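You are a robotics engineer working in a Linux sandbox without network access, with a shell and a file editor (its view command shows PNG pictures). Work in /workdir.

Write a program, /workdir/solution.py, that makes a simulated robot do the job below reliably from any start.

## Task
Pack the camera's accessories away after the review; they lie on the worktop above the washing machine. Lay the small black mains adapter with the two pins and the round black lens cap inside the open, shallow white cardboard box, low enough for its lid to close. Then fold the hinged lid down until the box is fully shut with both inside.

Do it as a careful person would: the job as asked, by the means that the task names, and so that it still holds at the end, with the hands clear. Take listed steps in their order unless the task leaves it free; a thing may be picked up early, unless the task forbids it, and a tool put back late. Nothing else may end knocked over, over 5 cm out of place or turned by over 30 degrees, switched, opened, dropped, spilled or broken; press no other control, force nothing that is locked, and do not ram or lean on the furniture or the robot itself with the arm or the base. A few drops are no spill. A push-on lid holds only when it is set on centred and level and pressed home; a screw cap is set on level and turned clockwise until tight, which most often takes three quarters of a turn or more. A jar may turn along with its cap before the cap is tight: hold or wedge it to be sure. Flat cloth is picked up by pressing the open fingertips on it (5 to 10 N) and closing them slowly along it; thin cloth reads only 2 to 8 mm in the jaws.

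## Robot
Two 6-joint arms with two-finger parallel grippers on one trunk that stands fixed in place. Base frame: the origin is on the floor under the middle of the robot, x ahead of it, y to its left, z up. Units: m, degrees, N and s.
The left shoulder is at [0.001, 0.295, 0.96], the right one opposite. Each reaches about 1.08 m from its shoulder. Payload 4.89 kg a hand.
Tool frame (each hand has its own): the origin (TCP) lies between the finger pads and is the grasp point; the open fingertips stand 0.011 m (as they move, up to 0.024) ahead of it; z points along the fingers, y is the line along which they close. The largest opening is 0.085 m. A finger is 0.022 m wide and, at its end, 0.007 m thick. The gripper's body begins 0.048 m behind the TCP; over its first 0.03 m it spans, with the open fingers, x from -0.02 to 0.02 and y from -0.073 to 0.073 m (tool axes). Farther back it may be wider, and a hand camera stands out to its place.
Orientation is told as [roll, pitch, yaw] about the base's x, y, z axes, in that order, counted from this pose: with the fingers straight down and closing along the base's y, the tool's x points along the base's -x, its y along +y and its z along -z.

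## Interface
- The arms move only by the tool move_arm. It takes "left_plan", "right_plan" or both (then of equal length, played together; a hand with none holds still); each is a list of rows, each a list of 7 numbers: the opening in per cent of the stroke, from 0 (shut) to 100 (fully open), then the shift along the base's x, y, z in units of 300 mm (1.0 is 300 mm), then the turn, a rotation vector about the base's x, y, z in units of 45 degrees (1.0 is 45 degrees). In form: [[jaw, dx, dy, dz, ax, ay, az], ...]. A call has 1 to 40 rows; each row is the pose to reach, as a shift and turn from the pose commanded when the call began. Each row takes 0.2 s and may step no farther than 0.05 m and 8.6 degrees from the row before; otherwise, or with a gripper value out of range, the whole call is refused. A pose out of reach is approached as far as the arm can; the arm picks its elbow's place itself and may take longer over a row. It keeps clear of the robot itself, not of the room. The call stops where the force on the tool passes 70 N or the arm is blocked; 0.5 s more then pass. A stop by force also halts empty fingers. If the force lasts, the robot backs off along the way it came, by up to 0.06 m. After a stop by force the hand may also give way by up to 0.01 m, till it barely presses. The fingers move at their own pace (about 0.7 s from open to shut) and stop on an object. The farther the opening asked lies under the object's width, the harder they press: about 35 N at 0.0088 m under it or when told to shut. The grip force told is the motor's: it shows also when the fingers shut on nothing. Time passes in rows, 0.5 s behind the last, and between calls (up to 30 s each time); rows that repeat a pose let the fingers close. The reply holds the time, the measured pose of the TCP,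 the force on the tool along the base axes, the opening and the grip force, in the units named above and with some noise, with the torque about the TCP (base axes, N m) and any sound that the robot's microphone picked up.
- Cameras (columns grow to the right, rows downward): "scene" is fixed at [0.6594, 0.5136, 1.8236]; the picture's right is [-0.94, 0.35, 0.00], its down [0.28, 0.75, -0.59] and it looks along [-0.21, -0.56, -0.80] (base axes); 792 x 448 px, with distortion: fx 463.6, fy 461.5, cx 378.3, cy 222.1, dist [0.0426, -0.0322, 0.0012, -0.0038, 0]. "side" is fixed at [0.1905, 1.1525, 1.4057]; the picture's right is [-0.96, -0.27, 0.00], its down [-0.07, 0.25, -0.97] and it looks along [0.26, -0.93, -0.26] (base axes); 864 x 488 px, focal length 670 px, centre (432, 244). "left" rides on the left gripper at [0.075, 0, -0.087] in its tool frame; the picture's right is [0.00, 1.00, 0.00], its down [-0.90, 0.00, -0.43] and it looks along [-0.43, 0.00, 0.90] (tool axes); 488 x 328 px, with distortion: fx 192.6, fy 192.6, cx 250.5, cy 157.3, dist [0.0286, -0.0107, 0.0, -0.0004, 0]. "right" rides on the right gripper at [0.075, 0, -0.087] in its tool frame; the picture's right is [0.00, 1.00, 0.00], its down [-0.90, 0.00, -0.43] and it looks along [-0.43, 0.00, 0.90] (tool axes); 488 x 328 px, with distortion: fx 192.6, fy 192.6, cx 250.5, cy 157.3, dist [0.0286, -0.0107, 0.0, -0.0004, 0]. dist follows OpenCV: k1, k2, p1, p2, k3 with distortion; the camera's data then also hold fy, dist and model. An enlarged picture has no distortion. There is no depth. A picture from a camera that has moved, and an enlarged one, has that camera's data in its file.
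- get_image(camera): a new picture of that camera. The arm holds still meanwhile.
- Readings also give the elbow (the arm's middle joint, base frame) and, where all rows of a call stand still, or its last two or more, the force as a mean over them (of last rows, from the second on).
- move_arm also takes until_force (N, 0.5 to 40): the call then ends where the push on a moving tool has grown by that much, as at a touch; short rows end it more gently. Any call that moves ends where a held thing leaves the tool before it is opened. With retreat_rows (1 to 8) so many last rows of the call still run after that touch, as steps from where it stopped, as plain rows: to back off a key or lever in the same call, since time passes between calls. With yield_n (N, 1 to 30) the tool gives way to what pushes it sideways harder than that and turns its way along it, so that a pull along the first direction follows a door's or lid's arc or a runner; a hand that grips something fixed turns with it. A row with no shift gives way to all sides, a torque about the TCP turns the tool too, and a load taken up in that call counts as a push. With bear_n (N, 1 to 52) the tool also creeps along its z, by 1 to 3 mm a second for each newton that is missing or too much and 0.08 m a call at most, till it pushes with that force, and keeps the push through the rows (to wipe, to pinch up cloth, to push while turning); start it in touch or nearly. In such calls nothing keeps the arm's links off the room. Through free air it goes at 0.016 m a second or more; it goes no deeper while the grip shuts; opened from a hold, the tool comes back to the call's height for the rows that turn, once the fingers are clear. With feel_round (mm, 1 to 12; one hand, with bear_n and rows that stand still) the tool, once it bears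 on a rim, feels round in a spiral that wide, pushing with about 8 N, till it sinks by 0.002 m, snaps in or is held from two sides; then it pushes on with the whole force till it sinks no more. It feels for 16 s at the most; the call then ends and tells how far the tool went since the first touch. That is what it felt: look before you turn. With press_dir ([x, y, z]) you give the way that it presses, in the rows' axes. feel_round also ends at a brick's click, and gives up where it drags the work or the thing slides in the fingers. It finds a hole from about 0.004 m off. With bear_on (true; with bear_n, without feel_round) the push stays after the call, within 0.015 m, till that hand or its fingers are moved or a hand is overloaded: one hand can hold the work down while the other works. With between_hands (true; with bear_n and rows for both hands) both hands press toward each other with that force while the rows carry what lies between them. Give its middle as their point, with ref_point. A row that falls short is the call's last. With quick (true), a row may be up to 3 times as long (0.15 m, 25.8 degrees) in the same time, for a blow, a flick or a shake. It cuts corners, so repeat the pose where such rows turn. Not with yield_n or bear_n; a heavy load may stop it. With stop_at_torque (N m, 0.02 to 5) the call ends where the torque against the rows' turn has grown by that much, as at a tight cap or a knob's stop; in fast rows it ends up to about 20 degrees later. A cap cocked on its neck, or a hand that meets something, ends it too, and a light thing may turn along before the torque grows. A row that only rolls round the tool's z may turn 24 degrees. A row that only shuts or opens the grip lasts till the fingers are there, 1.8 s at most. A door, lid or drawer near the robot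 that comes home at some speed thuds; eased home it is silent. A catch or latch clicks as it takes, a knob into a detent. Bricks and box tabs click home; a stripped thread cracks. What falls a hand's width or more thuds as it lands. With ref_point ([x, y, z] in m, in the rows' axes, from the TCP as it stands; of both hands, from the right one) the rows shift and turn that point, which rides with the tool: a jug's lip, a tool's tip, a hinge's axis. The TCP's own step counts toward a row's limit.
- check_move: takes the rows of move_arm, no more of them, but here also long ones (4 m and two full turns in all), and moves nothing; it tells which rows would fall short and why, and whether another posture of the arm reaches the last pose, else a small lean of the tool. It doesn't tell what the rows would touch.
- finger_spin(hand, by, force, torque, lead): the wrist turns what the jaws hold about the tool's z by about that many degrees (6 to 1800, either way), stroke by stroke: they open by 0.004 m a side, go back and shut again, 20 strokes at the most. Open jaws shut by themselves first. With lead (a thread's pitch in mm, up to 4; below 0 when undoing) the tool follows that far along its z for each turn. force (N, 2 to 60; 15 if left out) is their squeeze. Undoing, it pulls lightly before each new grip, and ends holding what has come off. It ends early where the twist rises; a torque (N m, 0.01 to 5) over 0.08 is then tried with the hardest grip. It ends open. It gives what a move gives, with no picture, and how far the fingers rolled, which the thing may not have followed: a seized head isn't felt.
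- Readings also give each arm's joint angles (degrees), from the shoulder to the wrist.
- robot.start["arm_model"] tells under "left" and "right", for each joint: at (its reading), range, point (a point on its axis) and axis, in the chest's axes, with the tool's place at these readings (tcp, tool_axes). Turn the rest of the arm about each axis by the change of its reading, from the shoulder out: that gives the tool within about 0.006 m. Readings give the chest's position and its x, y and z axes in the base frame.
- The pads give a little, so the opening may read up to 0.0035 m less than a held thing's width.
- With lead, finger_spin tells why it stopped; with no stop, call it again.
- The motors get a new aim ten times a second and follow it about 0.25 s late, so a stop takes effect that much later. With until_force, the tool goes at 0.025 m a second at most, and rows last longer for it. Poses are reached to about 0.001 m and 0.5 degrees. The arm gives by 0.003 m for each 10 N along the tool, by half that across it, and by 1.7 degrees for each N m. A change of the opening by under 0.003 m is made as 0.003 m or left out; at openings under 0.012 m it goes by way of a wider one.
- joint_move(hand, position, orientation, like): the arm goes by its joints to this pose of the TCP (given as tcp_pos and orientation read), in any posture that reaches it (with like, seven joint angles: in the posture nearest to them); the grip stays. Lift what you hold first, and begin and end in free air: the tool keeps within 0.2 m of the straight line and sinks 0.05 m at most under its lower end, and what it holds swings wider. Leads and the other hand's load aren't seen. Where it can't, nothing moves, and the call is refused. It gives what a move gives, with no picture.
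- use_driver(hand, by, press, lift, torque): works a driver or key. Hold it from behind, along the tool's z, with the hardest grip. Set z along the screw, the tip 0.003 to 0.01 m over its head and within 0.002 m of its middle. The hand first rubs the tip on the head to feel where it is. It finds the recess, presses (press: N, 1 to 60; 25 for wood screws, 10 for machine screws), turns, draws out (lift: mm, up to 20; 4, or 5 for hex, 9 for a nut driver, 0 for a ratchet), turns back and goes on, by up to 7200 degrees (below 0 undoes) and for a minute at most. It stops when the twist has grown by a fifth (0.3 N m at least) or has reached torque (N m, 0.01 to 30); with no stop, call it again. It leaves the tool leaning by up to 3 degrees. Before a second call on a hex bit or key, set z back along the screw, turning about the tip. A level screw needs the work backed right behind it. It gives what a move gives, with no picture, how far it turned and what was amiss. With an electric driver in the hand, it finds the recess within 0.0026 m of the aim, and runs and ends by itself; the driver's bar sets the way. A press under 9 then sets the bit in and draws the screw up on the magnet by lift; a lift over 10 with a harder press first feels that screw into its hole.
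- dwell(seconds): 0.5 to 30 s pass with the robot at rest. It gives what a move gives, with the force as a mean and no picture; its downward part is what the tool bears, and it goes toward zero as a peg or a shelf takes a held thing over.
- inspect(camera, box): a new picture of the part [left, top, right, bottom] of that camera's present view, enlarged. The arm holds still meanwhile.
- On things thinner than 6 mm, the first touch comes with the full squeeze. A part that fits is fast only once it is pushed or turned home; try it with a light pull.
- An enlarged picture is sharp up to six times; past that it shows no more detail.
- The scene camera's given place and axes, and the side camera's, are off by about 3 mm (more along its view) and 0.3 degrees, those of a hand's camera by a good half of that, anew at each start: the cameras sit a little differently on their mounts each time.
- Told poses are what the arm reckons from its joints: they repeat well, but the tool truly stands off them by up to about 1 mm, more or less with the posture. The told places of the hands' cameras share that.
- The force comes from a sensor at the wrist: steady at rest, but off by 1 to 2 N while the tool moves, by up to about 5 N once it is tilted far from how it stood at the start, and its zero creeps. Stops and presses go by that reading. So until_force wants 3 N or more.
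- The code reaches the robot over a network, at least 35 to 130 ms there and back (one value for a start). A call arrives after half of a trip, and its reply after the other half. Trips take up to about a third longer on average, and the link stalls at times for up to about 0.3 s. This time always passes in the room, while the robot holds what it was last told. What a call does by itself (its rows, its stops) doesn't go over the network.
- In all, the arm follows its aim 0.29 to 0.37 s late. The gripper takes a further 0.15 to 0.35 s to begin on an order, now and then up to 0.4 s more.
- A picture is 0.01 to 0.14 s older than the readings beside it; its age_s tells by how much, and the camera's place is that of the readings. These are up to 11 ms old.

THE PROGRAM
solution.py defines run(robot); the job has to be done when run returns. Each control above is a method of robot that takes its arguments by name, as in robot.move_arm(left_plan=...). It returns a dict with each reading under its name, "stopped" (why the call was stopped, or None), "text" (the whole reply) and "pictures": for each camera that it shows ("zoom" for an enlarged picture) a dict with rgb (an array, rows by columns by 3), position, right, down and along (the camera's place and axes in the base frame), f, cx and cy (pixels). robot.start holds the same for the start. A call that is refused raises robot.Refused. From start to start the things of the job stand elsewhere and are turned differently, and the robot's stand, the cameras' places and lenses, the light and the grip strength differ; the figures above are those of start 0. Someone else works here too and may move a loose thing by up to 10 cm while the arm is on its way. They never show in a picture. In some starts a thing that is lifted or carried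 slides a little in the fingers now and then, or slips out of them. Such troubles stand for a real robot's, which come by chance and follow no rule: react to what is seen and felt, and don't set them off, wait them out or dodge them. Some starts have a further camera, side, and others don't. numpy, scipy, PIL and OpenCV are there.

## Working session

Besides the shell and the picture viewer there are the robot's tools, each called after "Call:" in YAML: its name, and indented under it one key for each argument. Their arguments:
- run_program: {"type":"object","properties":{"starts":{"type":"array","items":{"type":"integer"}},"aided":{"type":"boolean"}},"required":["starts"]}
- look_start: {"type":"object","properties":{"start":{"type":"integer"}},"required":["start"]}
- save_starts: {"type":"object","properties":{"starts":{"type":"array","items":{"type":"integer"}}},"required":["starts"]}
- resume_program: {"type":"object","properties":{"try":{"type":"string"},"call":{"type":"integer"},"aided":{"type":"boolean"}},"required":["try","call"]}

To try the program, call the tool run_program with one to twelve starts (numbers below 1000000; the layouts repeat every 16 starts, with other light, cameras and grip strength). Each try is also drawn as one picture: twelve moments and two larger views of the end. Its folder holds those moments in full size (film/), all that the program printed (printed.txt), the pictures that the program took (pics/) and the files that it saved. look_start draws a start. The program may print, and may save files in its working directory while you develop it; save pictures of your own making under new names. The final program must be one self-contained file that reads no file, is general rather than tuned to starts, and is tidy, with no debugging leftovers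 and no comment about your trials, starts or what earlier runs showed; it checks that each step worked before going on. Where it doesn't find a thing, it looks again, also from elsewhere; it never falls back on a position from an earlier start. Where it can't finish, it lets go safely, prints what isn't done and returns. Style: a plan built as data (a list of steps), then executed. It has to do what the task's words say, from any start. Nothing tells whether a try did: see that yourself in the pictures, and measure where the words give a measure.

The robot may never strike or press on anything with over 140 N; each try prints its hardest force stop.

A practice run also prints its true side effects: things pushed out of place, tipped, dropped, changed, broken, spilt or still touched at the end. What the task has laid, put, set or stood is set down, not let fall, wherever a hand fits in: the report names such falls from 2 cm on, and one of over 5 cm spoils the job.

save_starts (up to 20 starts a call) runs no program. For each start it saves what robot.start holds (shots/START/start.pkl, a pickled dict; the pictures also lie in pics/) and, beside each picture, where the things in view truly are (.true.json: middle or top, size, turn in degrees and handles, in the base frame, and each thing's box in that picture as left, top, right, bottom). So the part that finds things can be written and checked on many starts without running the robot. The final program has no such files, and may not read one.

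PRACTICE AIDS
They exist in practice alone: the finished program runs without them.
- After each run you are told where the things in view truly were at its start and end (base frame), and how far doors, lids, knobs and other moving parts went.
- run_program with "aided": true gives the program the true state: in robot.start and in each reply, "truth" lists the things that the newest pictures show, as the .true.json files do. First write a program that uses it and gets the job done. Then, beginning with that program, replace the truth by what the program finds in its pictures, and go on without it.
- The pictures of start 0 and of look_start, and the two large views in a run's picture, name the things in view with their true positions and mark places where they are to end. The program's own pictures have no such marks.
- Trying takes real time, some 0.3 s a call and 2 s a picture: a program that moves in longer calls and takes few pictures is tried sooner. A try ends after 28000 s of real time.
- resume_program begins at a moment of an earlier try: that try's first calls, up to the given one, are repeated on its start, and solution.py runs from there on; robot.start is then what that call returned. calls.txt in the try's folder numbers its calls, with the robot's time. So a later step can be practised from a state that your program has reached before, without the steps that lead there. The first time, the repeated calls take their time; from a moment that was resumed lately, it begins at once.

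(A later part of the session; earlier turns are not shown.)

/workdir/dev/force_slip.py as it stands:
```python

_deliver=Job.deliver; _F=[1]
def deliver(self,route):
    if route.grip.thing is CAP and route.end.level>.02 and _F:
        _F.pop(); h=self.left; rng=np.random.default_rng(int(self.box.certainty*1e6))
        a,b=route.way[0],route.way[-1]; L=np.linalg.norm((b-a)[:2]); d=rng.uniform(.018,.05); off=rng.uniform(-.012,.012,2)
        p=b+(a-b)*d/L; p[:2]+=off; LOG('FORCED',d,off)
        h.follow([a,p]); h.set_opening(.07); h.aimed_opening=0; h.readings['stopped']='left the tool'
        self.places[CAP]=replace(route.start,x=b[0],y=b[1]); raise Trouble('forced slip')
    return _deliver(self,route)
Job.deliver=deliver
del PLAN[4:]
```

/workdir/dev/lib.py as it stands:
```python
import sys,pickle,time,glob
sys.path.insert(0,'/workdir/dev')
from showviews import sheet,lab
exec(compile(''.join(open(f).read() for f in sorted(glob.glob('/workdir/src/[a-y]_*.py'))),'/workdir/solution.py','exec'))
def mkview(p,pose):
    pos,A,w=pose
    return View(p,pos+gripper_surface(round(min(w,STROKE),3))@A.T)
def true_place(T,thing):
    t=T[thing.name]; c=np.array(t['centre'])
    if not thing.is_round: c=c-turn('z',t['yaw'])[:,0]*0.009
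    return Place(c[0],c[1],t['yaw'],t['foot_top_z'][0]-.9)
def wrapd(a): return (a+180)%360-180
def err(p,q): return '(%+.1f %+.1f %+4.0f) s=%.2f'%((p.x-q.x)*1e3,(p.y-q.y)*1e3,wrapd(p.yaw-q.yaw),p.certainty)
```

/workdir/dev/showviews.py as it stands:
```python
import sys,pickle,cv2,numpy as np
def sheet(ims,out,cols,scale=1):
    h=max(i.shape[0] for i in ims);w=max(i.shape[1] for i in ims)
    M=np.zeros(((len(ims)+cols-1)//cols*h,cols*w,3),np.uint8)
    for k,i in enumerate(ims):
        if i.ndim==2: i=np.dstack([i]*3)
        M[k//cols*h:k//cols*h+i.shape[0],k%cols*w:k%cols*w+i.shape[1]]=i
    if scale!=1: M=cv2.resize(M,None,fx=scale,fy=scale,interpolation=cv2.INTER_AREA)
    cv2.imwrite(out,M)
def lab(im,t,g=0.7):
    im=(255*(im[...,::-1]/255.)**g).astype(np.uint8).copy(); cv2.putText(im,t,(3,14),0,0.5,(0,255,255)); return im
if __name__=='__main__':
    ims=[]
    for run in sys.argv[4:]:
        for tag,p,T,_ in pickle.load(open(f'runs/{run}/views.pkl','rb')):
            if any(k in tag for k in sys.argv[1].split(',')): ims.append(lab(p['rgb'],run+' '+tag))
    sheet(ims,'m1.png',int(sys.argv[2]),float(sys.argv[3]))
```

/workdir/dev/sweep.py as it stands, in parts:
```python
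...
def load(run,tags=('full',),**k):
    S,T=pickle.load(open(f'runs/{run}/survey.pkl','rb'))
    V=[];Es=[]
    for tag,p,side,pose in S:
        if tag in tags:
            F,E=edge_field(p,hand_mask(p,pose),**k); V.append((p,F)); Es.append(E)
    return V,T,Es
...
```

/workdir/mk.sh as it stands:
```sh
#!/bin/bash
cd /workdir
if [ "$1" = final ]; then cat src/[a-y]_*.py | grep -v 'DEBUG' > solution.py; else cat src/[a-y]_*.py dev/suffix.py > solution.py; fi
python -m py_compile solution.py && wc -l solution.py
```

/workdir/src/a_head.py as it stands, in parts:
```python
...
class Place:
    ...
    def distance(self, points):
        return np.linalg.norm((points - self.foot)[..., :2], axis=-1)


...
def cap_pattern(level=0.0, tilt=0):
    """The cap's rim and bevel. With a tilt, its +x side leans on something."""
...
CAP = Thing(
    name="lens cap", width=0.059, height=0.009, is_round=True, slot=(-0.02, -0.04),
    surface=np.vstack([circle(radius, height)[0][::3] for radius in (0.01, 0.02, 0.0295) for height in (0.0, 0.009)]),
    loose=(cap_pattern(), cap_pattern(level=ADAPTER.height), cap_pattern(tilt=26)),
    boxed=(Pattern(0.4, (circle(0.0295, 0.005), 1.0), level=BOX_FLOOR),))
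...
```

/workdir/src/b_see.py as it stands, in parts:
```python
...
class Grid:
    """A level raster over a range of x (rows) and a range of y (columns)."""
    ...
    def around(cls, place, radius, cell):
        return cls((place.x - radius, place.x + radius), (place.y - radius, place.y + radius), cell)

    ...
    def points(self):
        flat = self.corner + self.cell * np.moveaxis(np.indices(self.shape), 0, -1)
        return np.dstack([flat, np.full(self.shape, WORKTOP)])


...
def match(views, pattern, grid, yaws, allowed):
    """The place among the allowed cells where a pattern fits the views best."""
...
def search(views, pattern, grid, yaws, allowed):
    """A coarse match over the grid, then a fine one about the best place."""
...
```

Call:
run_program:
  starts: [0,3,7,13,9,14]
  aided: true

```text
start 0: the program ran to its end; ended at 339 s after 192 calls; force stops 0; side effects: none; picture: runs/025_start0/film.png
truly, at the start (base frame, m): mains adapter middle [0.518, 0.28, 0.912], turned 84.0 degrees; camera box inside top [0.6, -0.21, 0.903], turned -90.0 degrees; lens cap middle [0.72, 0.16, 0.905], turned -90.0 degrees; camera box lid middle [0.7, -0.21, 1.026], turned to 98.0 degrees (shut 0.0, open 150.0); right heat dial middle [0.801, -0.262, 1.192], turned to 0.0 degrees (shut 0.0, open 300.0); latte mug middle [0.571, -0.007, 0.964], turned 166.0 degrees; fryer timer dial middle [0.806, -0.154, 1.192], turned to 0.0 degrees (shut 0.0, open 300.0)
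truly, at the end (base frame, m): mains adapter middle [0.758, 0.258, 0.912], turned 90.0 degrees; camera box inside top [0.6, -0.21, 0.903], turned -90.0 degrees; lens cap middle [0.593, -0.238, 0.908], turned -64.0 degrees; camera box lid middle [0.7, -0.211, 1.026], turned to 98.0 degrees (shut 0.0, open 150.0); right heat dial middle [0.801, -0.262, 1.192], turned to 0.0 degrees (shut 0.0, open 300.0); tumbler middle [0.62, 0.225, 0.946], turned -90.0 degrees; camera box middle [0.6, -0.21, 0.918], turned -90.0 degrees; fryer timer dial middle [0.806, -0.154, 1.192], turned to 0.0 degrees (shut 0.0, open 300.0); right fryer drawer middle [0.818, -0.271, 0.996], slid to 0.0 (shut 0.0, open 0.2); guide leaflet middle [0.6, -0.155, 0.904], its own corners [[0.548, -0.123, 0.904], [0.552, -0.193, 0.904], [0.652, -0.188, 0.904], [0.648, -0.118, 0.904]], 100% lying open
truly, parts that move: camera box lid turns from 0 (shut) to 150 (open) degrees: 98 at the start, 98 to 98 on the way, 98 at the end; right heat dial turns from 0 (shut) to 300 (open) degrees: 0 at the start, 0 to 0 on the way, 0 at the end; fryer timer dial turns from 0 (shut) to 300 (open) degrees: 0 at the start, 0 to 0 on the way, 0 at the end; left heat dial turns from 0 (shut) to 300 (open) degrees: 0 at the start, 0 to 0 on the way, 0 at the end; left fryer drawer slides from 0 (shut) to 200 (open) mm: 0 at the start, 0 to 0 on the way, 0 at the end; right fryer drawer slides from 0 (shut) to 200 (open) mm: 0 at the start, 0 to 0 on the way, 0 at the end; small cabinet door turns from 0 (shut) to 100 (open) degrees: 0 at the start, 0 to 0 on the way, 0 at the end; tap spout turns from 0 (shut) to 60 (open) degrees: 0 at the start, 0 to 0 on the way, 0 at the end
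Trying to set the adapter in a clear place beside the cap: the fingers did not close on the mains adapter.
Trying to rest the cap on the adapter for a deep grip: forced slip.
Done.

start 3: the program ran to its end; ended at 756 s after 489 calls; force stops 0; side effects: none; picture: runs/025_start3/film.png
truly, at the start (base frame, m): mains adapter middle [0.633, 0.147, 0.912], turned 1.0 degrees; camera box inside top [0.7, -0.16, 0.903], turned -90.0 degrees; lens cap middle [0.82, 0.21, 0.905], turned -90.0 degrees; camera box lid middle [0.8, -0.161, 1.026], turned to 98.0 degrees (shut 0.0, open 150.0)
truly, at the end (base frame, m): mains adapter middle [0.881, 0.139, 0.912], turned -27.0 degrees; camera box inside top [0.7, -0.16, 0.903], turned -90.0 degrees; lens cap middle [0.835, 0.169, 0.917], turned -61.0 degrees; camera box lid middle [0.8, -0.161, 1.026], turned to 98.0 degrees (shut 0.0, open 150.0); tumbler middle [0.72, 0.275, 0.946], turned -90.0 degrees
truly, parts that move: camera box lid turns from 0 (shut) to 150 (open) degrees: 98 at the start, 98 to 98 on the way, 98 at the end; fryer timer dial turns from 0 (shut) to 300 (open) degrees: 0 at the start, 0 to 0 on the way, 0 at the end; left heat dial turns from 0 (shut) to 300 (open) degrees: 0 at the start, 0 to 0 on the way, 0 at the end; right heat dial turns from 0 (shut) to 300 (open) degrees: 0 at the start, 0 to 0 on the way, 0 at the end; left fryer drawer slides from 0 (shut) to 200 (open) mm: 0 at the start, 0 to 0 on the way, 0 at the end; right fryer drawer slides from 0 (shut) to 200 (open) mm: 0 at the start, 0 to 0 on the way, 0 at the end; program dial turns from 0 (shut) to 324 (open) degrees: 0 at the start, 0 to 0 on the way, 0 at the end; tap spout turns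 from 0 (shut) to 60 (open) degrees: 0 at the start, 0 to 0 on the way, 0 at the end
Trying to set the adapter in a clear place beside the cap: the mains adapter slipped out of the fingers.
Trying to rest the cap on the adapter for a deep grip: forced slip.
Trying to rest the cap on the adapter for a deep grip: the lens cap is not where it was expected.
Trying to lay the cap in the box: the lens cap is not where it was expected.
Trying to lay the cap in the box: the lens cap is not where it was expected.
Trying to lay the cap in the box: the lens cap is not where it was expected.
Not done: find the box, the adapter and the cap; set the adapter in a clear place beside the cap; rest the cap on the adapter for a deep grip; lay the cap in the box.

start 7: the program ran to its end; ended at 347 s after 194 calls; force stops 0; side effects: lens cap was let fall 3 cm into its place; picture: runs/025_start7/film.png
truly, at the start (base frame, m): mains adapter middle [0.569, 0.117, 0.912], turned -103.0 degrees; camera box inside top [0.65, -0.21, 0.903], turned -90.0 degrees; lens cap middle [0.77, 0.16, 0.905], turned -90.0 degrees; camera box lid middle [0.75, -0.211, 1.026], turned to 98.0 degrees (shut 0.0, open 150.0); latte mug middle [0.621, -0.007, 0.964], turned 166.0 degrees
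truly, at the end (base frame, m): mains adapter middle [0.845, 0.163, 0.912], turned -134.0 degrees; camera box inside top [0.65, -0.21, 0.903], turned -90.0 degrees; lens cap middle [0.642, -0.228, 0.908], turned 117.0 degrees; camera box lid middle [0.75, -0.211, 1.026], turned to 97.9 degrees (shut 0.0, open 150.0); right heat dial middle [0.85, -0.262, 1.192], turned to 0.0 degrees (shut 0.0, open 300.0); tumbler middle [0.67, 0.225, 0.946], turned -90.0 degrees; camera box middle [0.65, -0.21, 0.918], turned -90.0 degrees
truly, parts that move: camera box lid turns from 0 (shut) to 150 (open) degrees: 98 at the start, 97.9 to 98 on the way, 97.9 at the end; left heat dial turns from 0 (shut) to 300 (open) degrees: 0 at the start, 0 to 0 on the way, 0 at the end; fryer timer dial turns from 0 (shut) to 300 (open) degrees: 0 at the start, 0 to 0 on the way, 0 at the end; right heat dial turns from 0 (shut) to 300 (open) degrees: 0 at the start, 0 to 0 on the way, 0 at the end; left fryer drawer slides from 0 (shut) to 200 (open) mm: 0 at the start, 0 to 0 on the way, 0 at the end; right fryer drawer slides from 0 (shut) to 200 (open) mm: 0 at the start, 0 to 0 on the way, 0 at the end; washer power button slides from 0 (shut) to 2 (open) mm: -0 at the start, -0 to -0 on the way, -0 at the end; program dial turns from 0 (shut) to 324 (open) degrees: 0 at the start, 0 to 0 on the way, 0 at the end
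Trying to rest the cap on the adapter for a deep grip: forced slip.
Done.

start 13: the program ran to its end; ended at 234 s after 139 calls; force stops 0; side effects: none; picture: runs/025_start13/film.png
truly, at the start (base frame, m): mains adapter middle [0.779, 0.313, 0.912], turned 157.0 degrees; camera box inside top [0.65, -0.16, 0.903], turned -90.0 degrees; lens cap middle [0.77, 0.21, 0.905], turned -90.0 degrees; camera box lid middle [0.75, -0.161, 1.026], turned to 98.0 degrees (shut 0.0, open 150.0); camera box middle [0.65, -0.16, 0.918], turned -90.0 degrees; latte mug middle [0.621, 0.043, 0.964], turned 166.0 degrees; guide leaflet middle [0.65, -0.105, 0.904], its own corners [[0.598, -0.073, 0.904], [0.602, -0.143, 0.904], [0.702, -0.137, 0.904], [0.698, -0.068, 0.904]], 100% lying open; right heat dial middle [0.85, -0.212, 1.192], turned to 0.0 degrees (shut 0.0, open 300.0); fryer timer dial middle [0.856, -0.104, 1.192], turned to 0.0 degrees (shut 0.0, open 300.0)
truly, at the end (base frame, m): mains adapter middle [0.779, 0.313, 0.912], turned 158.0 degrees; camera box inside top [0.65, -0.16, 0.903], turned -90.0 degrees; lens cap middle [0.641, -0.188, 0.908], turned -114.0 degrees; camera box lid middle [0.75, -0.161, 1.026], turned to 98.0 degrees (shut 0.0, open 150.0); tumbler middle [0.67, 0.275, 0.946], turned -90.0 degrees; right heat dial middle [0.85, -0.212, 1.192], turned to 0.0 degrees (shut 0.0, open 300.0)
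truly, parts that move: camera box lid turns from 0 (shut) to 150 (open) degrees: 98 at the start, 98 to 98 on the way, 98 at the end; right heat dial turns from 0 (shut) to 300 (open) degrees: 0 at the start, 0 to 0 on the way, 0 at the end; fryer timer dial turns from 0 (shut) to 300 (open) degrees: 0 at the start, 0 to 0 on the way, 0 at the end; left heat dial turns from 0 (shut) to 300 (open) degrees: 0 at the start, 0 to 0 on the way, 0 at the end; left fryer drawer slides from 0 (shut) to 200 (open) mm: 0 at the start, 0 to 0 on the way, 0 at the end; right fryer drawer slides from 0 (shut) to 200 (open) mm: 0 at the start, 0 to 0 on the way, 0 at the end; program dial turns from 0 (shut) to 324 (open) degrees: 0 at the start, 0 to 0 on the way, 0 at the end; tap spout turns from 0 (shut) to 60 (open) degrees: 0 at the start, 0 to 0 on the way, 0 at the end
Trying to rest the cap on the adapter for a deep grip: forced slip.
Done.

start 9: the program ran to its end; ended at 811 s after 426 calls; force stops 0; side effects: none; picture: runs/025_start9/film.png
truly, at the start (base frame, m): mains adapter middle [0.56, 0.18, 0.912], turned -90.0 degrees; camera box inside top [0.6, -0.16, 0.903], turned -90.0 degrees; lens cap middle [0.72, 0.21, 0.905], turned -90.0 degrees; camera box lid middle [0.7, -0.16, 1.026], turned to 98.0 degrees (shut 0.0, open 150.0); tumbler middle [0.62, 0.275, 0.946], turned -90.0 degrees; latte mug middle [0.571, 0.043, 0.964], turned 166.0 degrees; tea mug middle [0.641, 0.098, 0.954], turned 167.0 degrees; left heat dial middle [0.812, 0.004, 1.192], turned to 0.0 degrees (shut 0.0, open 300.0); bottle cap middle [0.9, 0.128, 1.122], turned -70.0 degrees; soap drawer middle [0.542, 0.204, 0.791], slid to 0.0 (shut 0.0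, open 0.19); fryer timer dial middle [0.806, -0.104, 1.192], turned to 0.0 degrees (shut 0.0, open 300.0)
truly, at the end (base frame, m): mains adapter middle [0.802, 0.223, 0.912], turned -133.0 degrees; camera box inside top [0.6, -0.16, 0.903], turned -90.0 degrees; lens cap middle [0.758, 0.22, 0.916], turned -73.0 degrees; camera box lid middle [0.7, -0.16, 1.026], turned to 98.0 degrees (shut 0.0, open 150.0); tumbler middle [0.62, 0.275, 0.946], turned -90.0 degrees; right heat dial middle [0.801, -0.212, 1.192], turned to 0.0 degrees (shut 0.0, open 300.0); camera box middle [0.6, -0.16, 0.918], turned -90.0 degrees
truly, parts that move: camera box lid turns from 0 (shut) to 150 (open) degrees: 98 at the start, 98 to 98 on the way, 98 at the end; left heat dial turns from 0 (shut) to 300 (open) degrees: 0 at the start, 0 to 0 on the way, 0 at the end; soap drawer slides from 0 (shut) to 190 (open) mm: 0 at the start, 0 to 0 on the way, 0 at the end; fryer timer dial turns from 0 (shut) to 300 (open) degrees: 0 at the start, 0 to 0 on the way, 0 at the end; right heat dial turns from 0 (shut) to 300 (open) degrees: 0 at the start, 0 to 0 on the way, 0 at the end; left fryer drawer slides from 0 (shut) to 200 (open) mm: 0 at the start, 0 to 0 on the way, 0 at the end; right fryer drawer slides from 0 (shut) to 200 (open) mm: 0 at the start, 0 to 0 on the way, 0 at the end; tap spout turns from 0 (shut) to 60 (open) degrees: 0 at the start, 0 to 0 on the way, 0 at the end
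Trying to rest the cap on the adapter for a deep grip: forced slip.
Not done: lay the cap in the box.

start 14: the program ran to its end; ended at 693 s after 471 calls; force stops 0; side effects: none; picture: runs/025_start14/film.png
truly, at the start (base frame, m): mains adapter middle [0.577, 0.152, 0.912], turned 129.0 degrees; camera box inside top [0.65, -0.16, 0.903], turned -90.0 degrees; lens cap middle [0.77, 0.21, 0.905], turned -90.0 degrees; camera box lid middle [0.75, -0.16, 1.026], turned to 98.0 degrees (shut 0.0, open 150.0)
truly, at the end (base frame, m): mains adapter middle [0.851, 0.203, 0.912], turned 150.0 degrees; camera box inside top [0.65, -0.16, 0.903], turned -90.0 degrees; lens cap middle [0.797, 0.2, 0.912], turned -112.0 degrees; camera box lid middle [0.75, -0.16, 1.026], turned to 98.0 degrees (shut 0.0, open 150.0); tumbler middle [0.67, 0.275, 0.946], turned -90.0 degrees; right heat dial middle [0.851, -0.212, 1.192], turned to 0.0 degrees (shut 0.0, open 300.0)
truly, parts that move: camera box lid turns from 0 (shut) to 150 (open) degrees: 98 at the start, 98 to 98 on the way, 98 at the end; fryer timer dial turns from 0 (shut) to 300 (open) degrees: 0 at the start, 0 to 0 on the way, 0 at the end; left heat dial turns from 0 (shut) to 300 (open) degrees: 0 at the start, 0 to 0 on the way, 0 at the end; right heat dial turns from 0 (shut) to 300 (open) degrees: 0 at the start, 0 to 0 on the way, 0 at the end; left fryer drawer slides from 0 (shut) to 200 (open) mm: 0 at the start, 0 to 0 on the way, 0 at the end; right fryer drawer slides from 0 (shut) to 200 (open) mm: 0 at the start, 0 to 0 on the way, 0 at the end; program dial turns from 0 (shut) to 324 (open) degrees: 0 at the start, 0 to 0 on the way, 0 at the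 end; tap spout turns from 0 (shut) to 60 (open) degrees: 0 at the start, 0 to 0 on the way, 0 at the end
Trying to set the adapter in a clear place beside the cap: the fingers did not close on the mains adapter.
Trying to rest the cap on the adapter for a deep grip: forced slip.
Trying to rest the cap on the adapter for a deep grip: the lens cap is not where it was expected.
Trying to lay the cap in the box: the lens cap is not where it was expected.
Trying to lay the cap in the box: the lens cap is not where it was expected.
Trying to lay the cap in the box: the lens cap is not where it was expected.
Not done: find the box, the adapter and the cap; set the adapter in a clear place beside the cap; rest the cap on the adapter for a deep grip; lay the cap in the box.
```

```bash
cd /workdir
for s in 0 3 7 13 9 14; do echo == $s; grep -v '^[0-9]*   [lr] ' runs/025_start$s/log.txt | grep -v BOX | sed -n '/FORCED/,$p' | cut -c1-120 | head -9; done; grep -v '^[0-9]*   [lr] ' runs/025_start3/log.txt | sed -n 6,14p | cut -c1-120; grep -A3 'EARLY' runs/025_start3/log.txt | head -5 | cut -c1-170
```

```text
== 0
232 FORCED 0.02322731602374216 [-0.00881412  0.00736655]
246 SEE lens cap 3 (0.7580 0.2520 160 L0.000 c0.51 T) err +40.0 +23.0 yaw +0 L-0.002 tilt 27
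253 SEE lens cap 3 (0.7190 0.2309 22 L0.000 c1.06 T) err +1.0 +1.9 yaw +0 L-0.002 tilt 27
277 SEE lens cap 3 (0.7193 0.2312 22 L0.000 c1.29 T) err +1.3 +2.2 yaw +0 L-0.002 tilt 27
285 SEE lens cap 3 (0.7186 0.2305 24 L0.000 c1.07 T) err +0.6 +1.5 yaw +0 L-0.002 tilt 27
285 CARRY lens cap lean -10 yaw 22>52 cost 5.2 toll 0.4 clear 15 top 1.092 (0.5913 -0.2408 52 L0.003 c0.00)
307 EARLY 0.5
320 EARLY 3.8
334 SEE lens cap 3 (0.5925 -0.2358 0 L0.003 c1.69) err -0.5 +2.2 yaw +0 L0.004 tilt 0
== 3
217 FORCED 0.027116919444488043 [-0.00126223 -0.00370409]
228 SEE lens cap 3 (0.8738 0.1479 112 L0.000 c0.49 T) err +38.8 -22.1 yaw +0 L-0.005 tilt 26
236 SEE lens cap 3 (0.8424 0.1683 0 L0.000 c0.93) err +7.4 -1.7 yaw +0 L-0.005 tilt 26
310 SEE lens cap 36 (0.8342 0.1675 339 L0.000 c0.53 T) err -0.8 -2.5 yaw +0 L-0.005 tilt 26
359 SEE lens cap 3 (0.8361 0.1694 283 L0.000 c1.02 T) err +1.1 -0.6 yaw +0 L-0.005 tilt 26
365 SEE lens cap 3 (0.8360 0.1694 278 L0.000 c0.93 T) err +1.0 -0.6 yaw +0 L-0.005 tilt 26
365 DRAG lens cap lean -10 yaw 90.0 (0.8361 0.1694 283 L0.000 c1.02 T) (0.8040 0.1840 283 L0.000 c0.00)
388 EARLY -1.4
400 SEE lens cap 3 (0.8149 0.1702 141 L0.000 c0.33 T) err -20.1 +0.2 yaw +0 L-0.005 tilt 26
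== 7
181 FORCED 0.030334299349554894 [0.01192143 0.01034329]
195 SEE lens cap 3 (0.8489 0.1673 296 L0.000 c0.60 T) err +49.9 -52.7 yaw +0 L0.000 tilt 180
201 SEE lens cap 3 (0.7958 0.2214 0 L0.000 c1.03) err -3.2 +1.4 yaw +0 L0.000 tilt 180
211 SEE mains adapter 3 (0.8483 0.1738 227 L0.000 c1.98) err -2.9 +4.3 yaw +1 L0.000 tilt 0
211 CARRY lens cap lean 10 yaw -45>-45 cost 3.0 toll 0.1 clear 16 top 0.960 (0.8483 0.1738 227 L0.024 c1.98)
232 EARLY -1.3
242 EARLY -1.4
251 SEE lens cap 3 (0.8473 0.1729 0 L0.024 c1.01) err -2.7 +0.9 yaw +0 L0.024 tilt 180
257 SEE lens cap 3 (0.8466 0.1728 0 L0.024 c0.92) err -3.4 +0.8 yaw +0 L0.024 tilt 180
== 13
132 FORCED 0.030698343814765314 [0.00401212 0.00236387]
144 SEE lens cap 3 (0.7871 0.2997 0 L0.000 c0.47) err +4.1 +34.7 yaw +0 L-0.003 tilt 26
151 SEE lens cap 3 (0.7817 0.2635 62 L0.000 c1.25 T) err -1.3 -1.5 yaw +0 L-0.003 tilt 26
180 SEE lens cap 3 (0.7814 0.2639 66 L0.000 c1.64 T) err -1.6 -1.1 yaw +0 L-0.003 tilt 26
180 CARRY lens cap lean 0 yaw 66>51 cost 7.5 toll 2.6 clear 14 top 1.091 (0.6374 -0.1921 51 L0.003 c0.00)
201 EARLY -0.2
215 EARLY -0.3
229 SEE lens cap 3 (0.6394 -0.1886 0 L0.003 c1.94) err -1.6 -0.6 yaw +0 L0.004 tilt 0
== 9
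170 FORCED 0.04636234598083947 [ 0.00887836 -0.00195178]
182 SEE lens cap 3 (0.8142 0.2234 235 L0.000 c0.62 T) err +55.2 +3.4 yaw +0 L-0.002 tilt 26
189 SEE lens cap 3 (0.7610 0.2196 19 L0.000 c1.32 T) err +2.0 -0.4 yaw +0 L-0.002 tilt 26
213 SEE lens cap 3 (0.7614 0.2199 24 L0.000 c1.13 T) err +2.4 -0.1 yaw +0 L-0.002 tilt 26
220 SEE lens cap 3 (0.7613 0.2192 19 L0.000 c1.31 T) err +2.3 -0.8 yaw +0 L-0.002 tilt 26
220 DRAG lens cap lean 0 yaw -150.0 (0.7613 0.2192 19 L0.000 c1.31 T) (0.7200 0.2360 19 L0.000 c0.00)
244 EARLY 3.7
257 SEE lens cap 3 (0.7265 0.2207 224 L0.000 c0.39 T) err -32.5 +0.7 yaw +0 L-0.002 tilt 26
264 SEE lens cap 3 (0.7610 0.2192 16 L0.000 c1.17 T) err +2.0 -0.8 yaw +0 L-0.002 tilt 26
== 14
243 FORCED 0.021439620661249156 [-0.0115803  -0.00184874]
254 SEE lens cap 3 (0.8550 0.1969 70 L0.000 c0.60 T) err +49.0 -5.1 yaw +0 L-0.004 tilt 17
260 SEE lens cap 3 (0.8124 0.2007 0 L0.000 c0.91) err +6.4 -1.3 yaw +0 L-0.004 tilt 17
329 SEE lens cap 36 (0.8049 0.2035 21 L0.000 c0.68 T) err -1.1 +1.5 yaw +0 L-0.004 tilt 17
379 SEE lens cap 3 (0.8082 0.2001 85 L0.000 c1.01 T) err +2.2 -1.9 yaw +0 L-0.004 tilt 17
385 SEE lens cap 3 (0.8075 0.2001 83 L0.000 c0.85 T) err +1.5 -1.9 yaw +0 L-0.004 tilt 17
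385 DRAG lens cap lean 0 yaw -150.0 (0.8082 0.2001 85 L0.000 c1.01 T) (0.7600 0.1840 85 L0.000 c0.00)
412 EARLY -6.0
425 SEE lens cap 3 (0.7470 0.1830 126 L0.000 c0.37 T) err -50.0 -17.0 yaw +0 L-0.003 tilt 15
99 CARRY mains adapter lean 10 yaw 2>-43 cost 4.4 toll 0.7 clear 15 top 0.964 (0.9011 0.1682 -43 L0.000 c0.00)
118 EARLY -0.2
134 SEE lens cap 3 (0.8188 0.2079 0 L0.000 c2.26) err -1.2 -2.1 yaw +0 L0.000 tilt 0
141 SEE mains adapter 3 (0.7227 0.1712 186 L0.000 c0.50) err +39.3 -5.8 yaw -88 L0.000 tilt 0
148 SEE mains adapter 3 (0.6808 0.1754 274 L0.000 c1.88) err -2.6 -1.6 yaw -0 L0.000 tilt 0
148 CARRY mains adapter lean 0 yaw -86>-26 cost 8.6 toll 2.4 clear 17 top 0.963 (0.8728 0.1434 -26 L0.000 c0.00)
167 EARLY 0.0
180 EARLY 0.2
188 SEE mains adapter 3 (0.8693 0.1428 334 L0.000 c1.63) err -2.7 -0.3 yaw +1 L0.000 tilt 0
118 EARLY -0.2
119   l 1 [0.6187, 0.1442, 0.9261] [0.1, -10.0, 1.5] F [0.4, 0.1, 0.4] w 0.0484 
120   l 2 [0.6187, 0.1442, 0.9264] [-0.2, -9.9, 1.6] F [0.2, -0.1, 0.2] w 0.036 
125   l 32 [0.7381, 0.1855, 0.965] [-0.2, -9.9, -73.1] F [0.1, -0.2, 0.4] w 0.0248 stopped in row 19 (left hand): the held thing left the tool; the commanded pose 
--
```

```bash
cd /workdir && grep -A6 DRAG runs/025_start9/log.txt | head -16 | cut -c1-210; grep -A6 DRAG runs/025_start14/log.txt | head -7 | cut -c1-210; cat > dev/t_cap3.py <<'E'
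from lib import *
P=[cap_pattern(),cap_pattern(.024),cap_pattern(tilt=16),cap_pattern(tilt=22),cap_pattern(tilt=27)]
for run in sys.argv[1:]:
    V,EV=pickle.load(open('runs/'+run+'/looks.pkl','rb')); seen=set(); n=0
    for name,nums,T in EV:
        if name!='lens cap' or tuple(nums) in seen or T['lens cap']['tilt']<5 or len(nums)>3 or n>3: continue
        seen.add(tuple(nums)); p=true_place(T,CAP); n+=1
        if p.y<0: continue
        views=[mkview(*V[n]) for n in nums]; g=Grid.around(p,.15,.0015); d=p.distance(g.points())
        Y=lambda q: np.arange(0,360,12.) if q.is_tilted else [0.]
        F=[search(views,q,g,Y(q),d<.012) for q in P]; f=match(views,P[3],g,Y(P[3]),(d>.015)&(d<.11))
        print(run[4:],'tilt %d'%T['lens cap']['tilt'],' | '.join('%.2f d%.0f y%.0f'%(f.certainty,p.distance(f.foot)*1e3,f.yaw) for f in F),'false %.2f'%f.certainty,flush=True)
E
(python dev/t_cap3.py 025_start0 025_start3 025_start7 >/tmp/r1.txt & python dev/t_cap3.py 025_start13 025_start9 025_start14 > /tmp/r2.txt; wait); cat /tmp/r1.txt /tmp/r2.txt
```

```text
220 DRAG lens cap lean 0 yaw -150.0 (0.7613 0.2192 19 L0.000 c1.31 T) (0.7200 0.2360 19 L0.000 c0.00)
234   l 20 [0.761, 0.2185, 1.1093] [0.1, 0.0, -149.9] F [0.4, 0.6, 0.5] w 0.0 
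241   l 9 [0.7615, 0.2196, 0.9608] [0.1, 0.0, -149.8] F [0.9, 0.1, 1.0] w 0.0 
244   l 26 [0.7619, 0.2192, 0.952] [0.2, 0.1, -149.8] F [0.8, 0.0, 1.5] w 0.0 stopped in row 12 (left hand): the force on the tool changed by as much as was a
244 EARLY 3.7
247   l 12 [0.72, 0.236, 0.9369] [0.2, 0.1, -149.8] F [1.3, -0.2, 0.7] w 0.0 
249   l 7 [0.7198, 0.2362, 1.0746] [0.2, 0.1, -149.8] F [0.8, 0.1, -0.3] w 0.0 
--
294 DRAG lens cap lean 0 yaw -150.0 (0.7607 0.2196 18 L0.000 c1.19 T) (0.7200 0.2360 18 L0.000 c0.00)
309   l 20 [0.7619, 0.2189, 1.11] [0.0, -0.2, -150.0] F [0.7, 0.9, 0.8] w 0.0 
316   l 9 [0.7605, 0.2199, 0.9598] [0.0, -0.2, -149.8] F [0.7, 0.5, 0.5] w 0.0 
319   l 25 [0.7606, 0.2193, 0.9513] [0.0, 0.4, -149.9] F [0.8, 0.2, 1.9] w 0.0 stopped in row 11 (left hand): the force on the tool changed by as much as was a
319 EARLY 3.0
322   l 11 [0.7197, 0.2363, 0.938] [0.1, -0.1, -149.8] F [1.2, 0.1, 0.9] w 0.0 
324   l 7 [0.7194, 0.2365, 1.0749] [0.1, -0.1, -149.8] F [0.5, 0.3, 0.1] w 0.0 
--
144 DRAG mains adapter lean 25 yaw -30.0 (0.6210 0.1024 123 L0.000 c1.70) (0.6200 0.1520 123 L0.000 c0.00)
151   l 6 [0.6115, 0.1071, 1.0966] [0.1, -24.6, -30.1] F [0.2, 1.2, 0.7] w 0.0 
157   l 8 [0.6132, 0.107, 0.9629] [-0.2, -25.2, -29.7] F [0.4, 0.9, 0.7] w 0.0 
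161   l 26 [0.6121, 0.1073, 0.95] [-0.1, -25.2, -29.7] F [0.4, 1.6, 1.2] w 0.0 stopped in row 15 (left hand): the force on the tool changed by as much as was a
161 EARLY -0.7
164   l 13 [0.6116, 0.1568, 0.9499] [0.1, -25.2, -30.4] F [0.9, -0.9, 5.7] w 0.0 
166   l 6 [0.6114, 0.1578, 1.0734] [0.2, -25.0, -30.4] F [0.7, 1.2, -0.3] w 0.0 
start0 tilt 27 0.87 d2 y0 | 0.48 d1 y0 | 1.14 d2 y29 | 1.40 d2 y22 | 1.13 d3 y19 false 0.50
start0 tilt 27 0.70 d1 y0 | 0.49 d3 y0 | 0.97 d2 y34 | 1.17 d2 y26 | 1.00 d2 y19 false 0.59
start0 tilt 27 0.77 d2 y0 | 0.65 d0 y0 | 1.11 d2 y29 | 1.38 d2 y22 | 1.20 d2 y22 false 0.52
start0 tilt 27 0.62 d9 y0 | 0.62 d1 y0 | 0.83 d6 y84 | 1.12 d1 y26 | 0.99 d2 y22 false 0.48
start3 tilt 26 0.99 d2 y0 | 0.88 d4 y0 | 1.15 d5 y276 | 1.11 d5 y283 | 1.00 d5 y38 false 0.48
start3 tilt 26 0.93 d8 y0 | 0.80 d6 y0 | 0.90 d1 y79 | 0.89 d4 y331 | 0.92 d1 y293 false 0.67
start3 tilt 26 0.92 d3 y0 | 0.70 d4 y0 | 1.17 d5 y283 | 0.96 d3 y334 | 1.02 d2 y281 false 0.45
start3 tilt 26 0.86 d8 y0 | 0.58 d4 y0 | 0.96 d5 y283 | 0.96 d4 y331 | 0.92 d1 y278 false 0.54
start7 tilt 180 0.96 d3 y0 | 0.60 d7 y0 | 1.10 d3 y108 | 1.09 d3 y106 | 1.11 d4 y79 false 0.57
start7 tilt 180 1.04 d4 y0 | 0.59 d9 y0 | 0.89 d4 y12 | 0.91 d5 y46 | 0.98 d6 y50 false 0.52
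start7 tilt 180 0.41 d4 y0 | 1.01 d3 y0 | 0.55 d4 y12 | 0.62 d3 y288 | 0.63 d3 y38 false 0.42
start7 tilt 180 0.41 d11 y0 | 0.92 d3 y0 | 0.58 d2 y264 | 0.71 d3 y290 | 0.71 d2 y346 false 0.42
start13 tilt 26 0.66 d5 y0 | 0.58 d5 y0 | 1.22 d2 y62 | 1.56 d2 y65 | 1.49 d2 y62 false 0.45
start13 tilt 26 0.65 d6 y0 | 0.50 d6 y0 | 1.07 d1 y62 | 1.23 d2 y70 | 1.22 d3 y62 false 0.48
start13 tilt 26 0.72 d6 y0 | 0.71 d6 y0 | 1.26 d1 y62 | 1.66 d1 y65 | 1.66 d2 y62 false 0.45
start9 tilt 26 0.65 d3 y0 | 0.63 d4 y0 | 0.99 d3 y24 | 1.33 d3 y14 | 1.32 d2 y12 false 0.54
start9 tilt 26 0.67 d3 y0 | 0.63 d4 y0 | 0.99 d3 y29 | 1.32 d2 y24 | 1.29 d2 y17 false 0.61
start9 tilt 26 0.58 d3 y0 | 0.67 d2 y0 | 0.99 d5 y334 | 1.05 d3 y26 | 1.15 d2 y17 false 0.54
start9 tilt 26 0.63 d3 y0 | 0.58 d3 y0 | 1.03 d3 y34 | 1.34 d3 y24 | 1.28 d2 y22 false 0.49
start14 tilt 17 0.94 d0 y0 | 0.73 d3 y0 | 1.06 d5 y98 | 1.01 d3 y101 | 0.94 d3 y0 false 0.58
start14 tilt 17 0.90 d6 y0 | 0.71 d2 y0 | 1.05 d4 y108 | 0.95 d3 y98 | 0.86 d3 y2 false 0.52
start14 tilt 17 0.88 d9 y0 | 0.77 d2 y0 | 1.15 d1 y36 | 0.97 d3 y84 | 1.01 d3 y84 false 0.36
start14 tilt 17 0.84 d7 y0 | 0.68 d2 y0 | 1.05 d1 y41 | 0.88 d3 y79 | 0.84 d2 y19 false 0.48
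```

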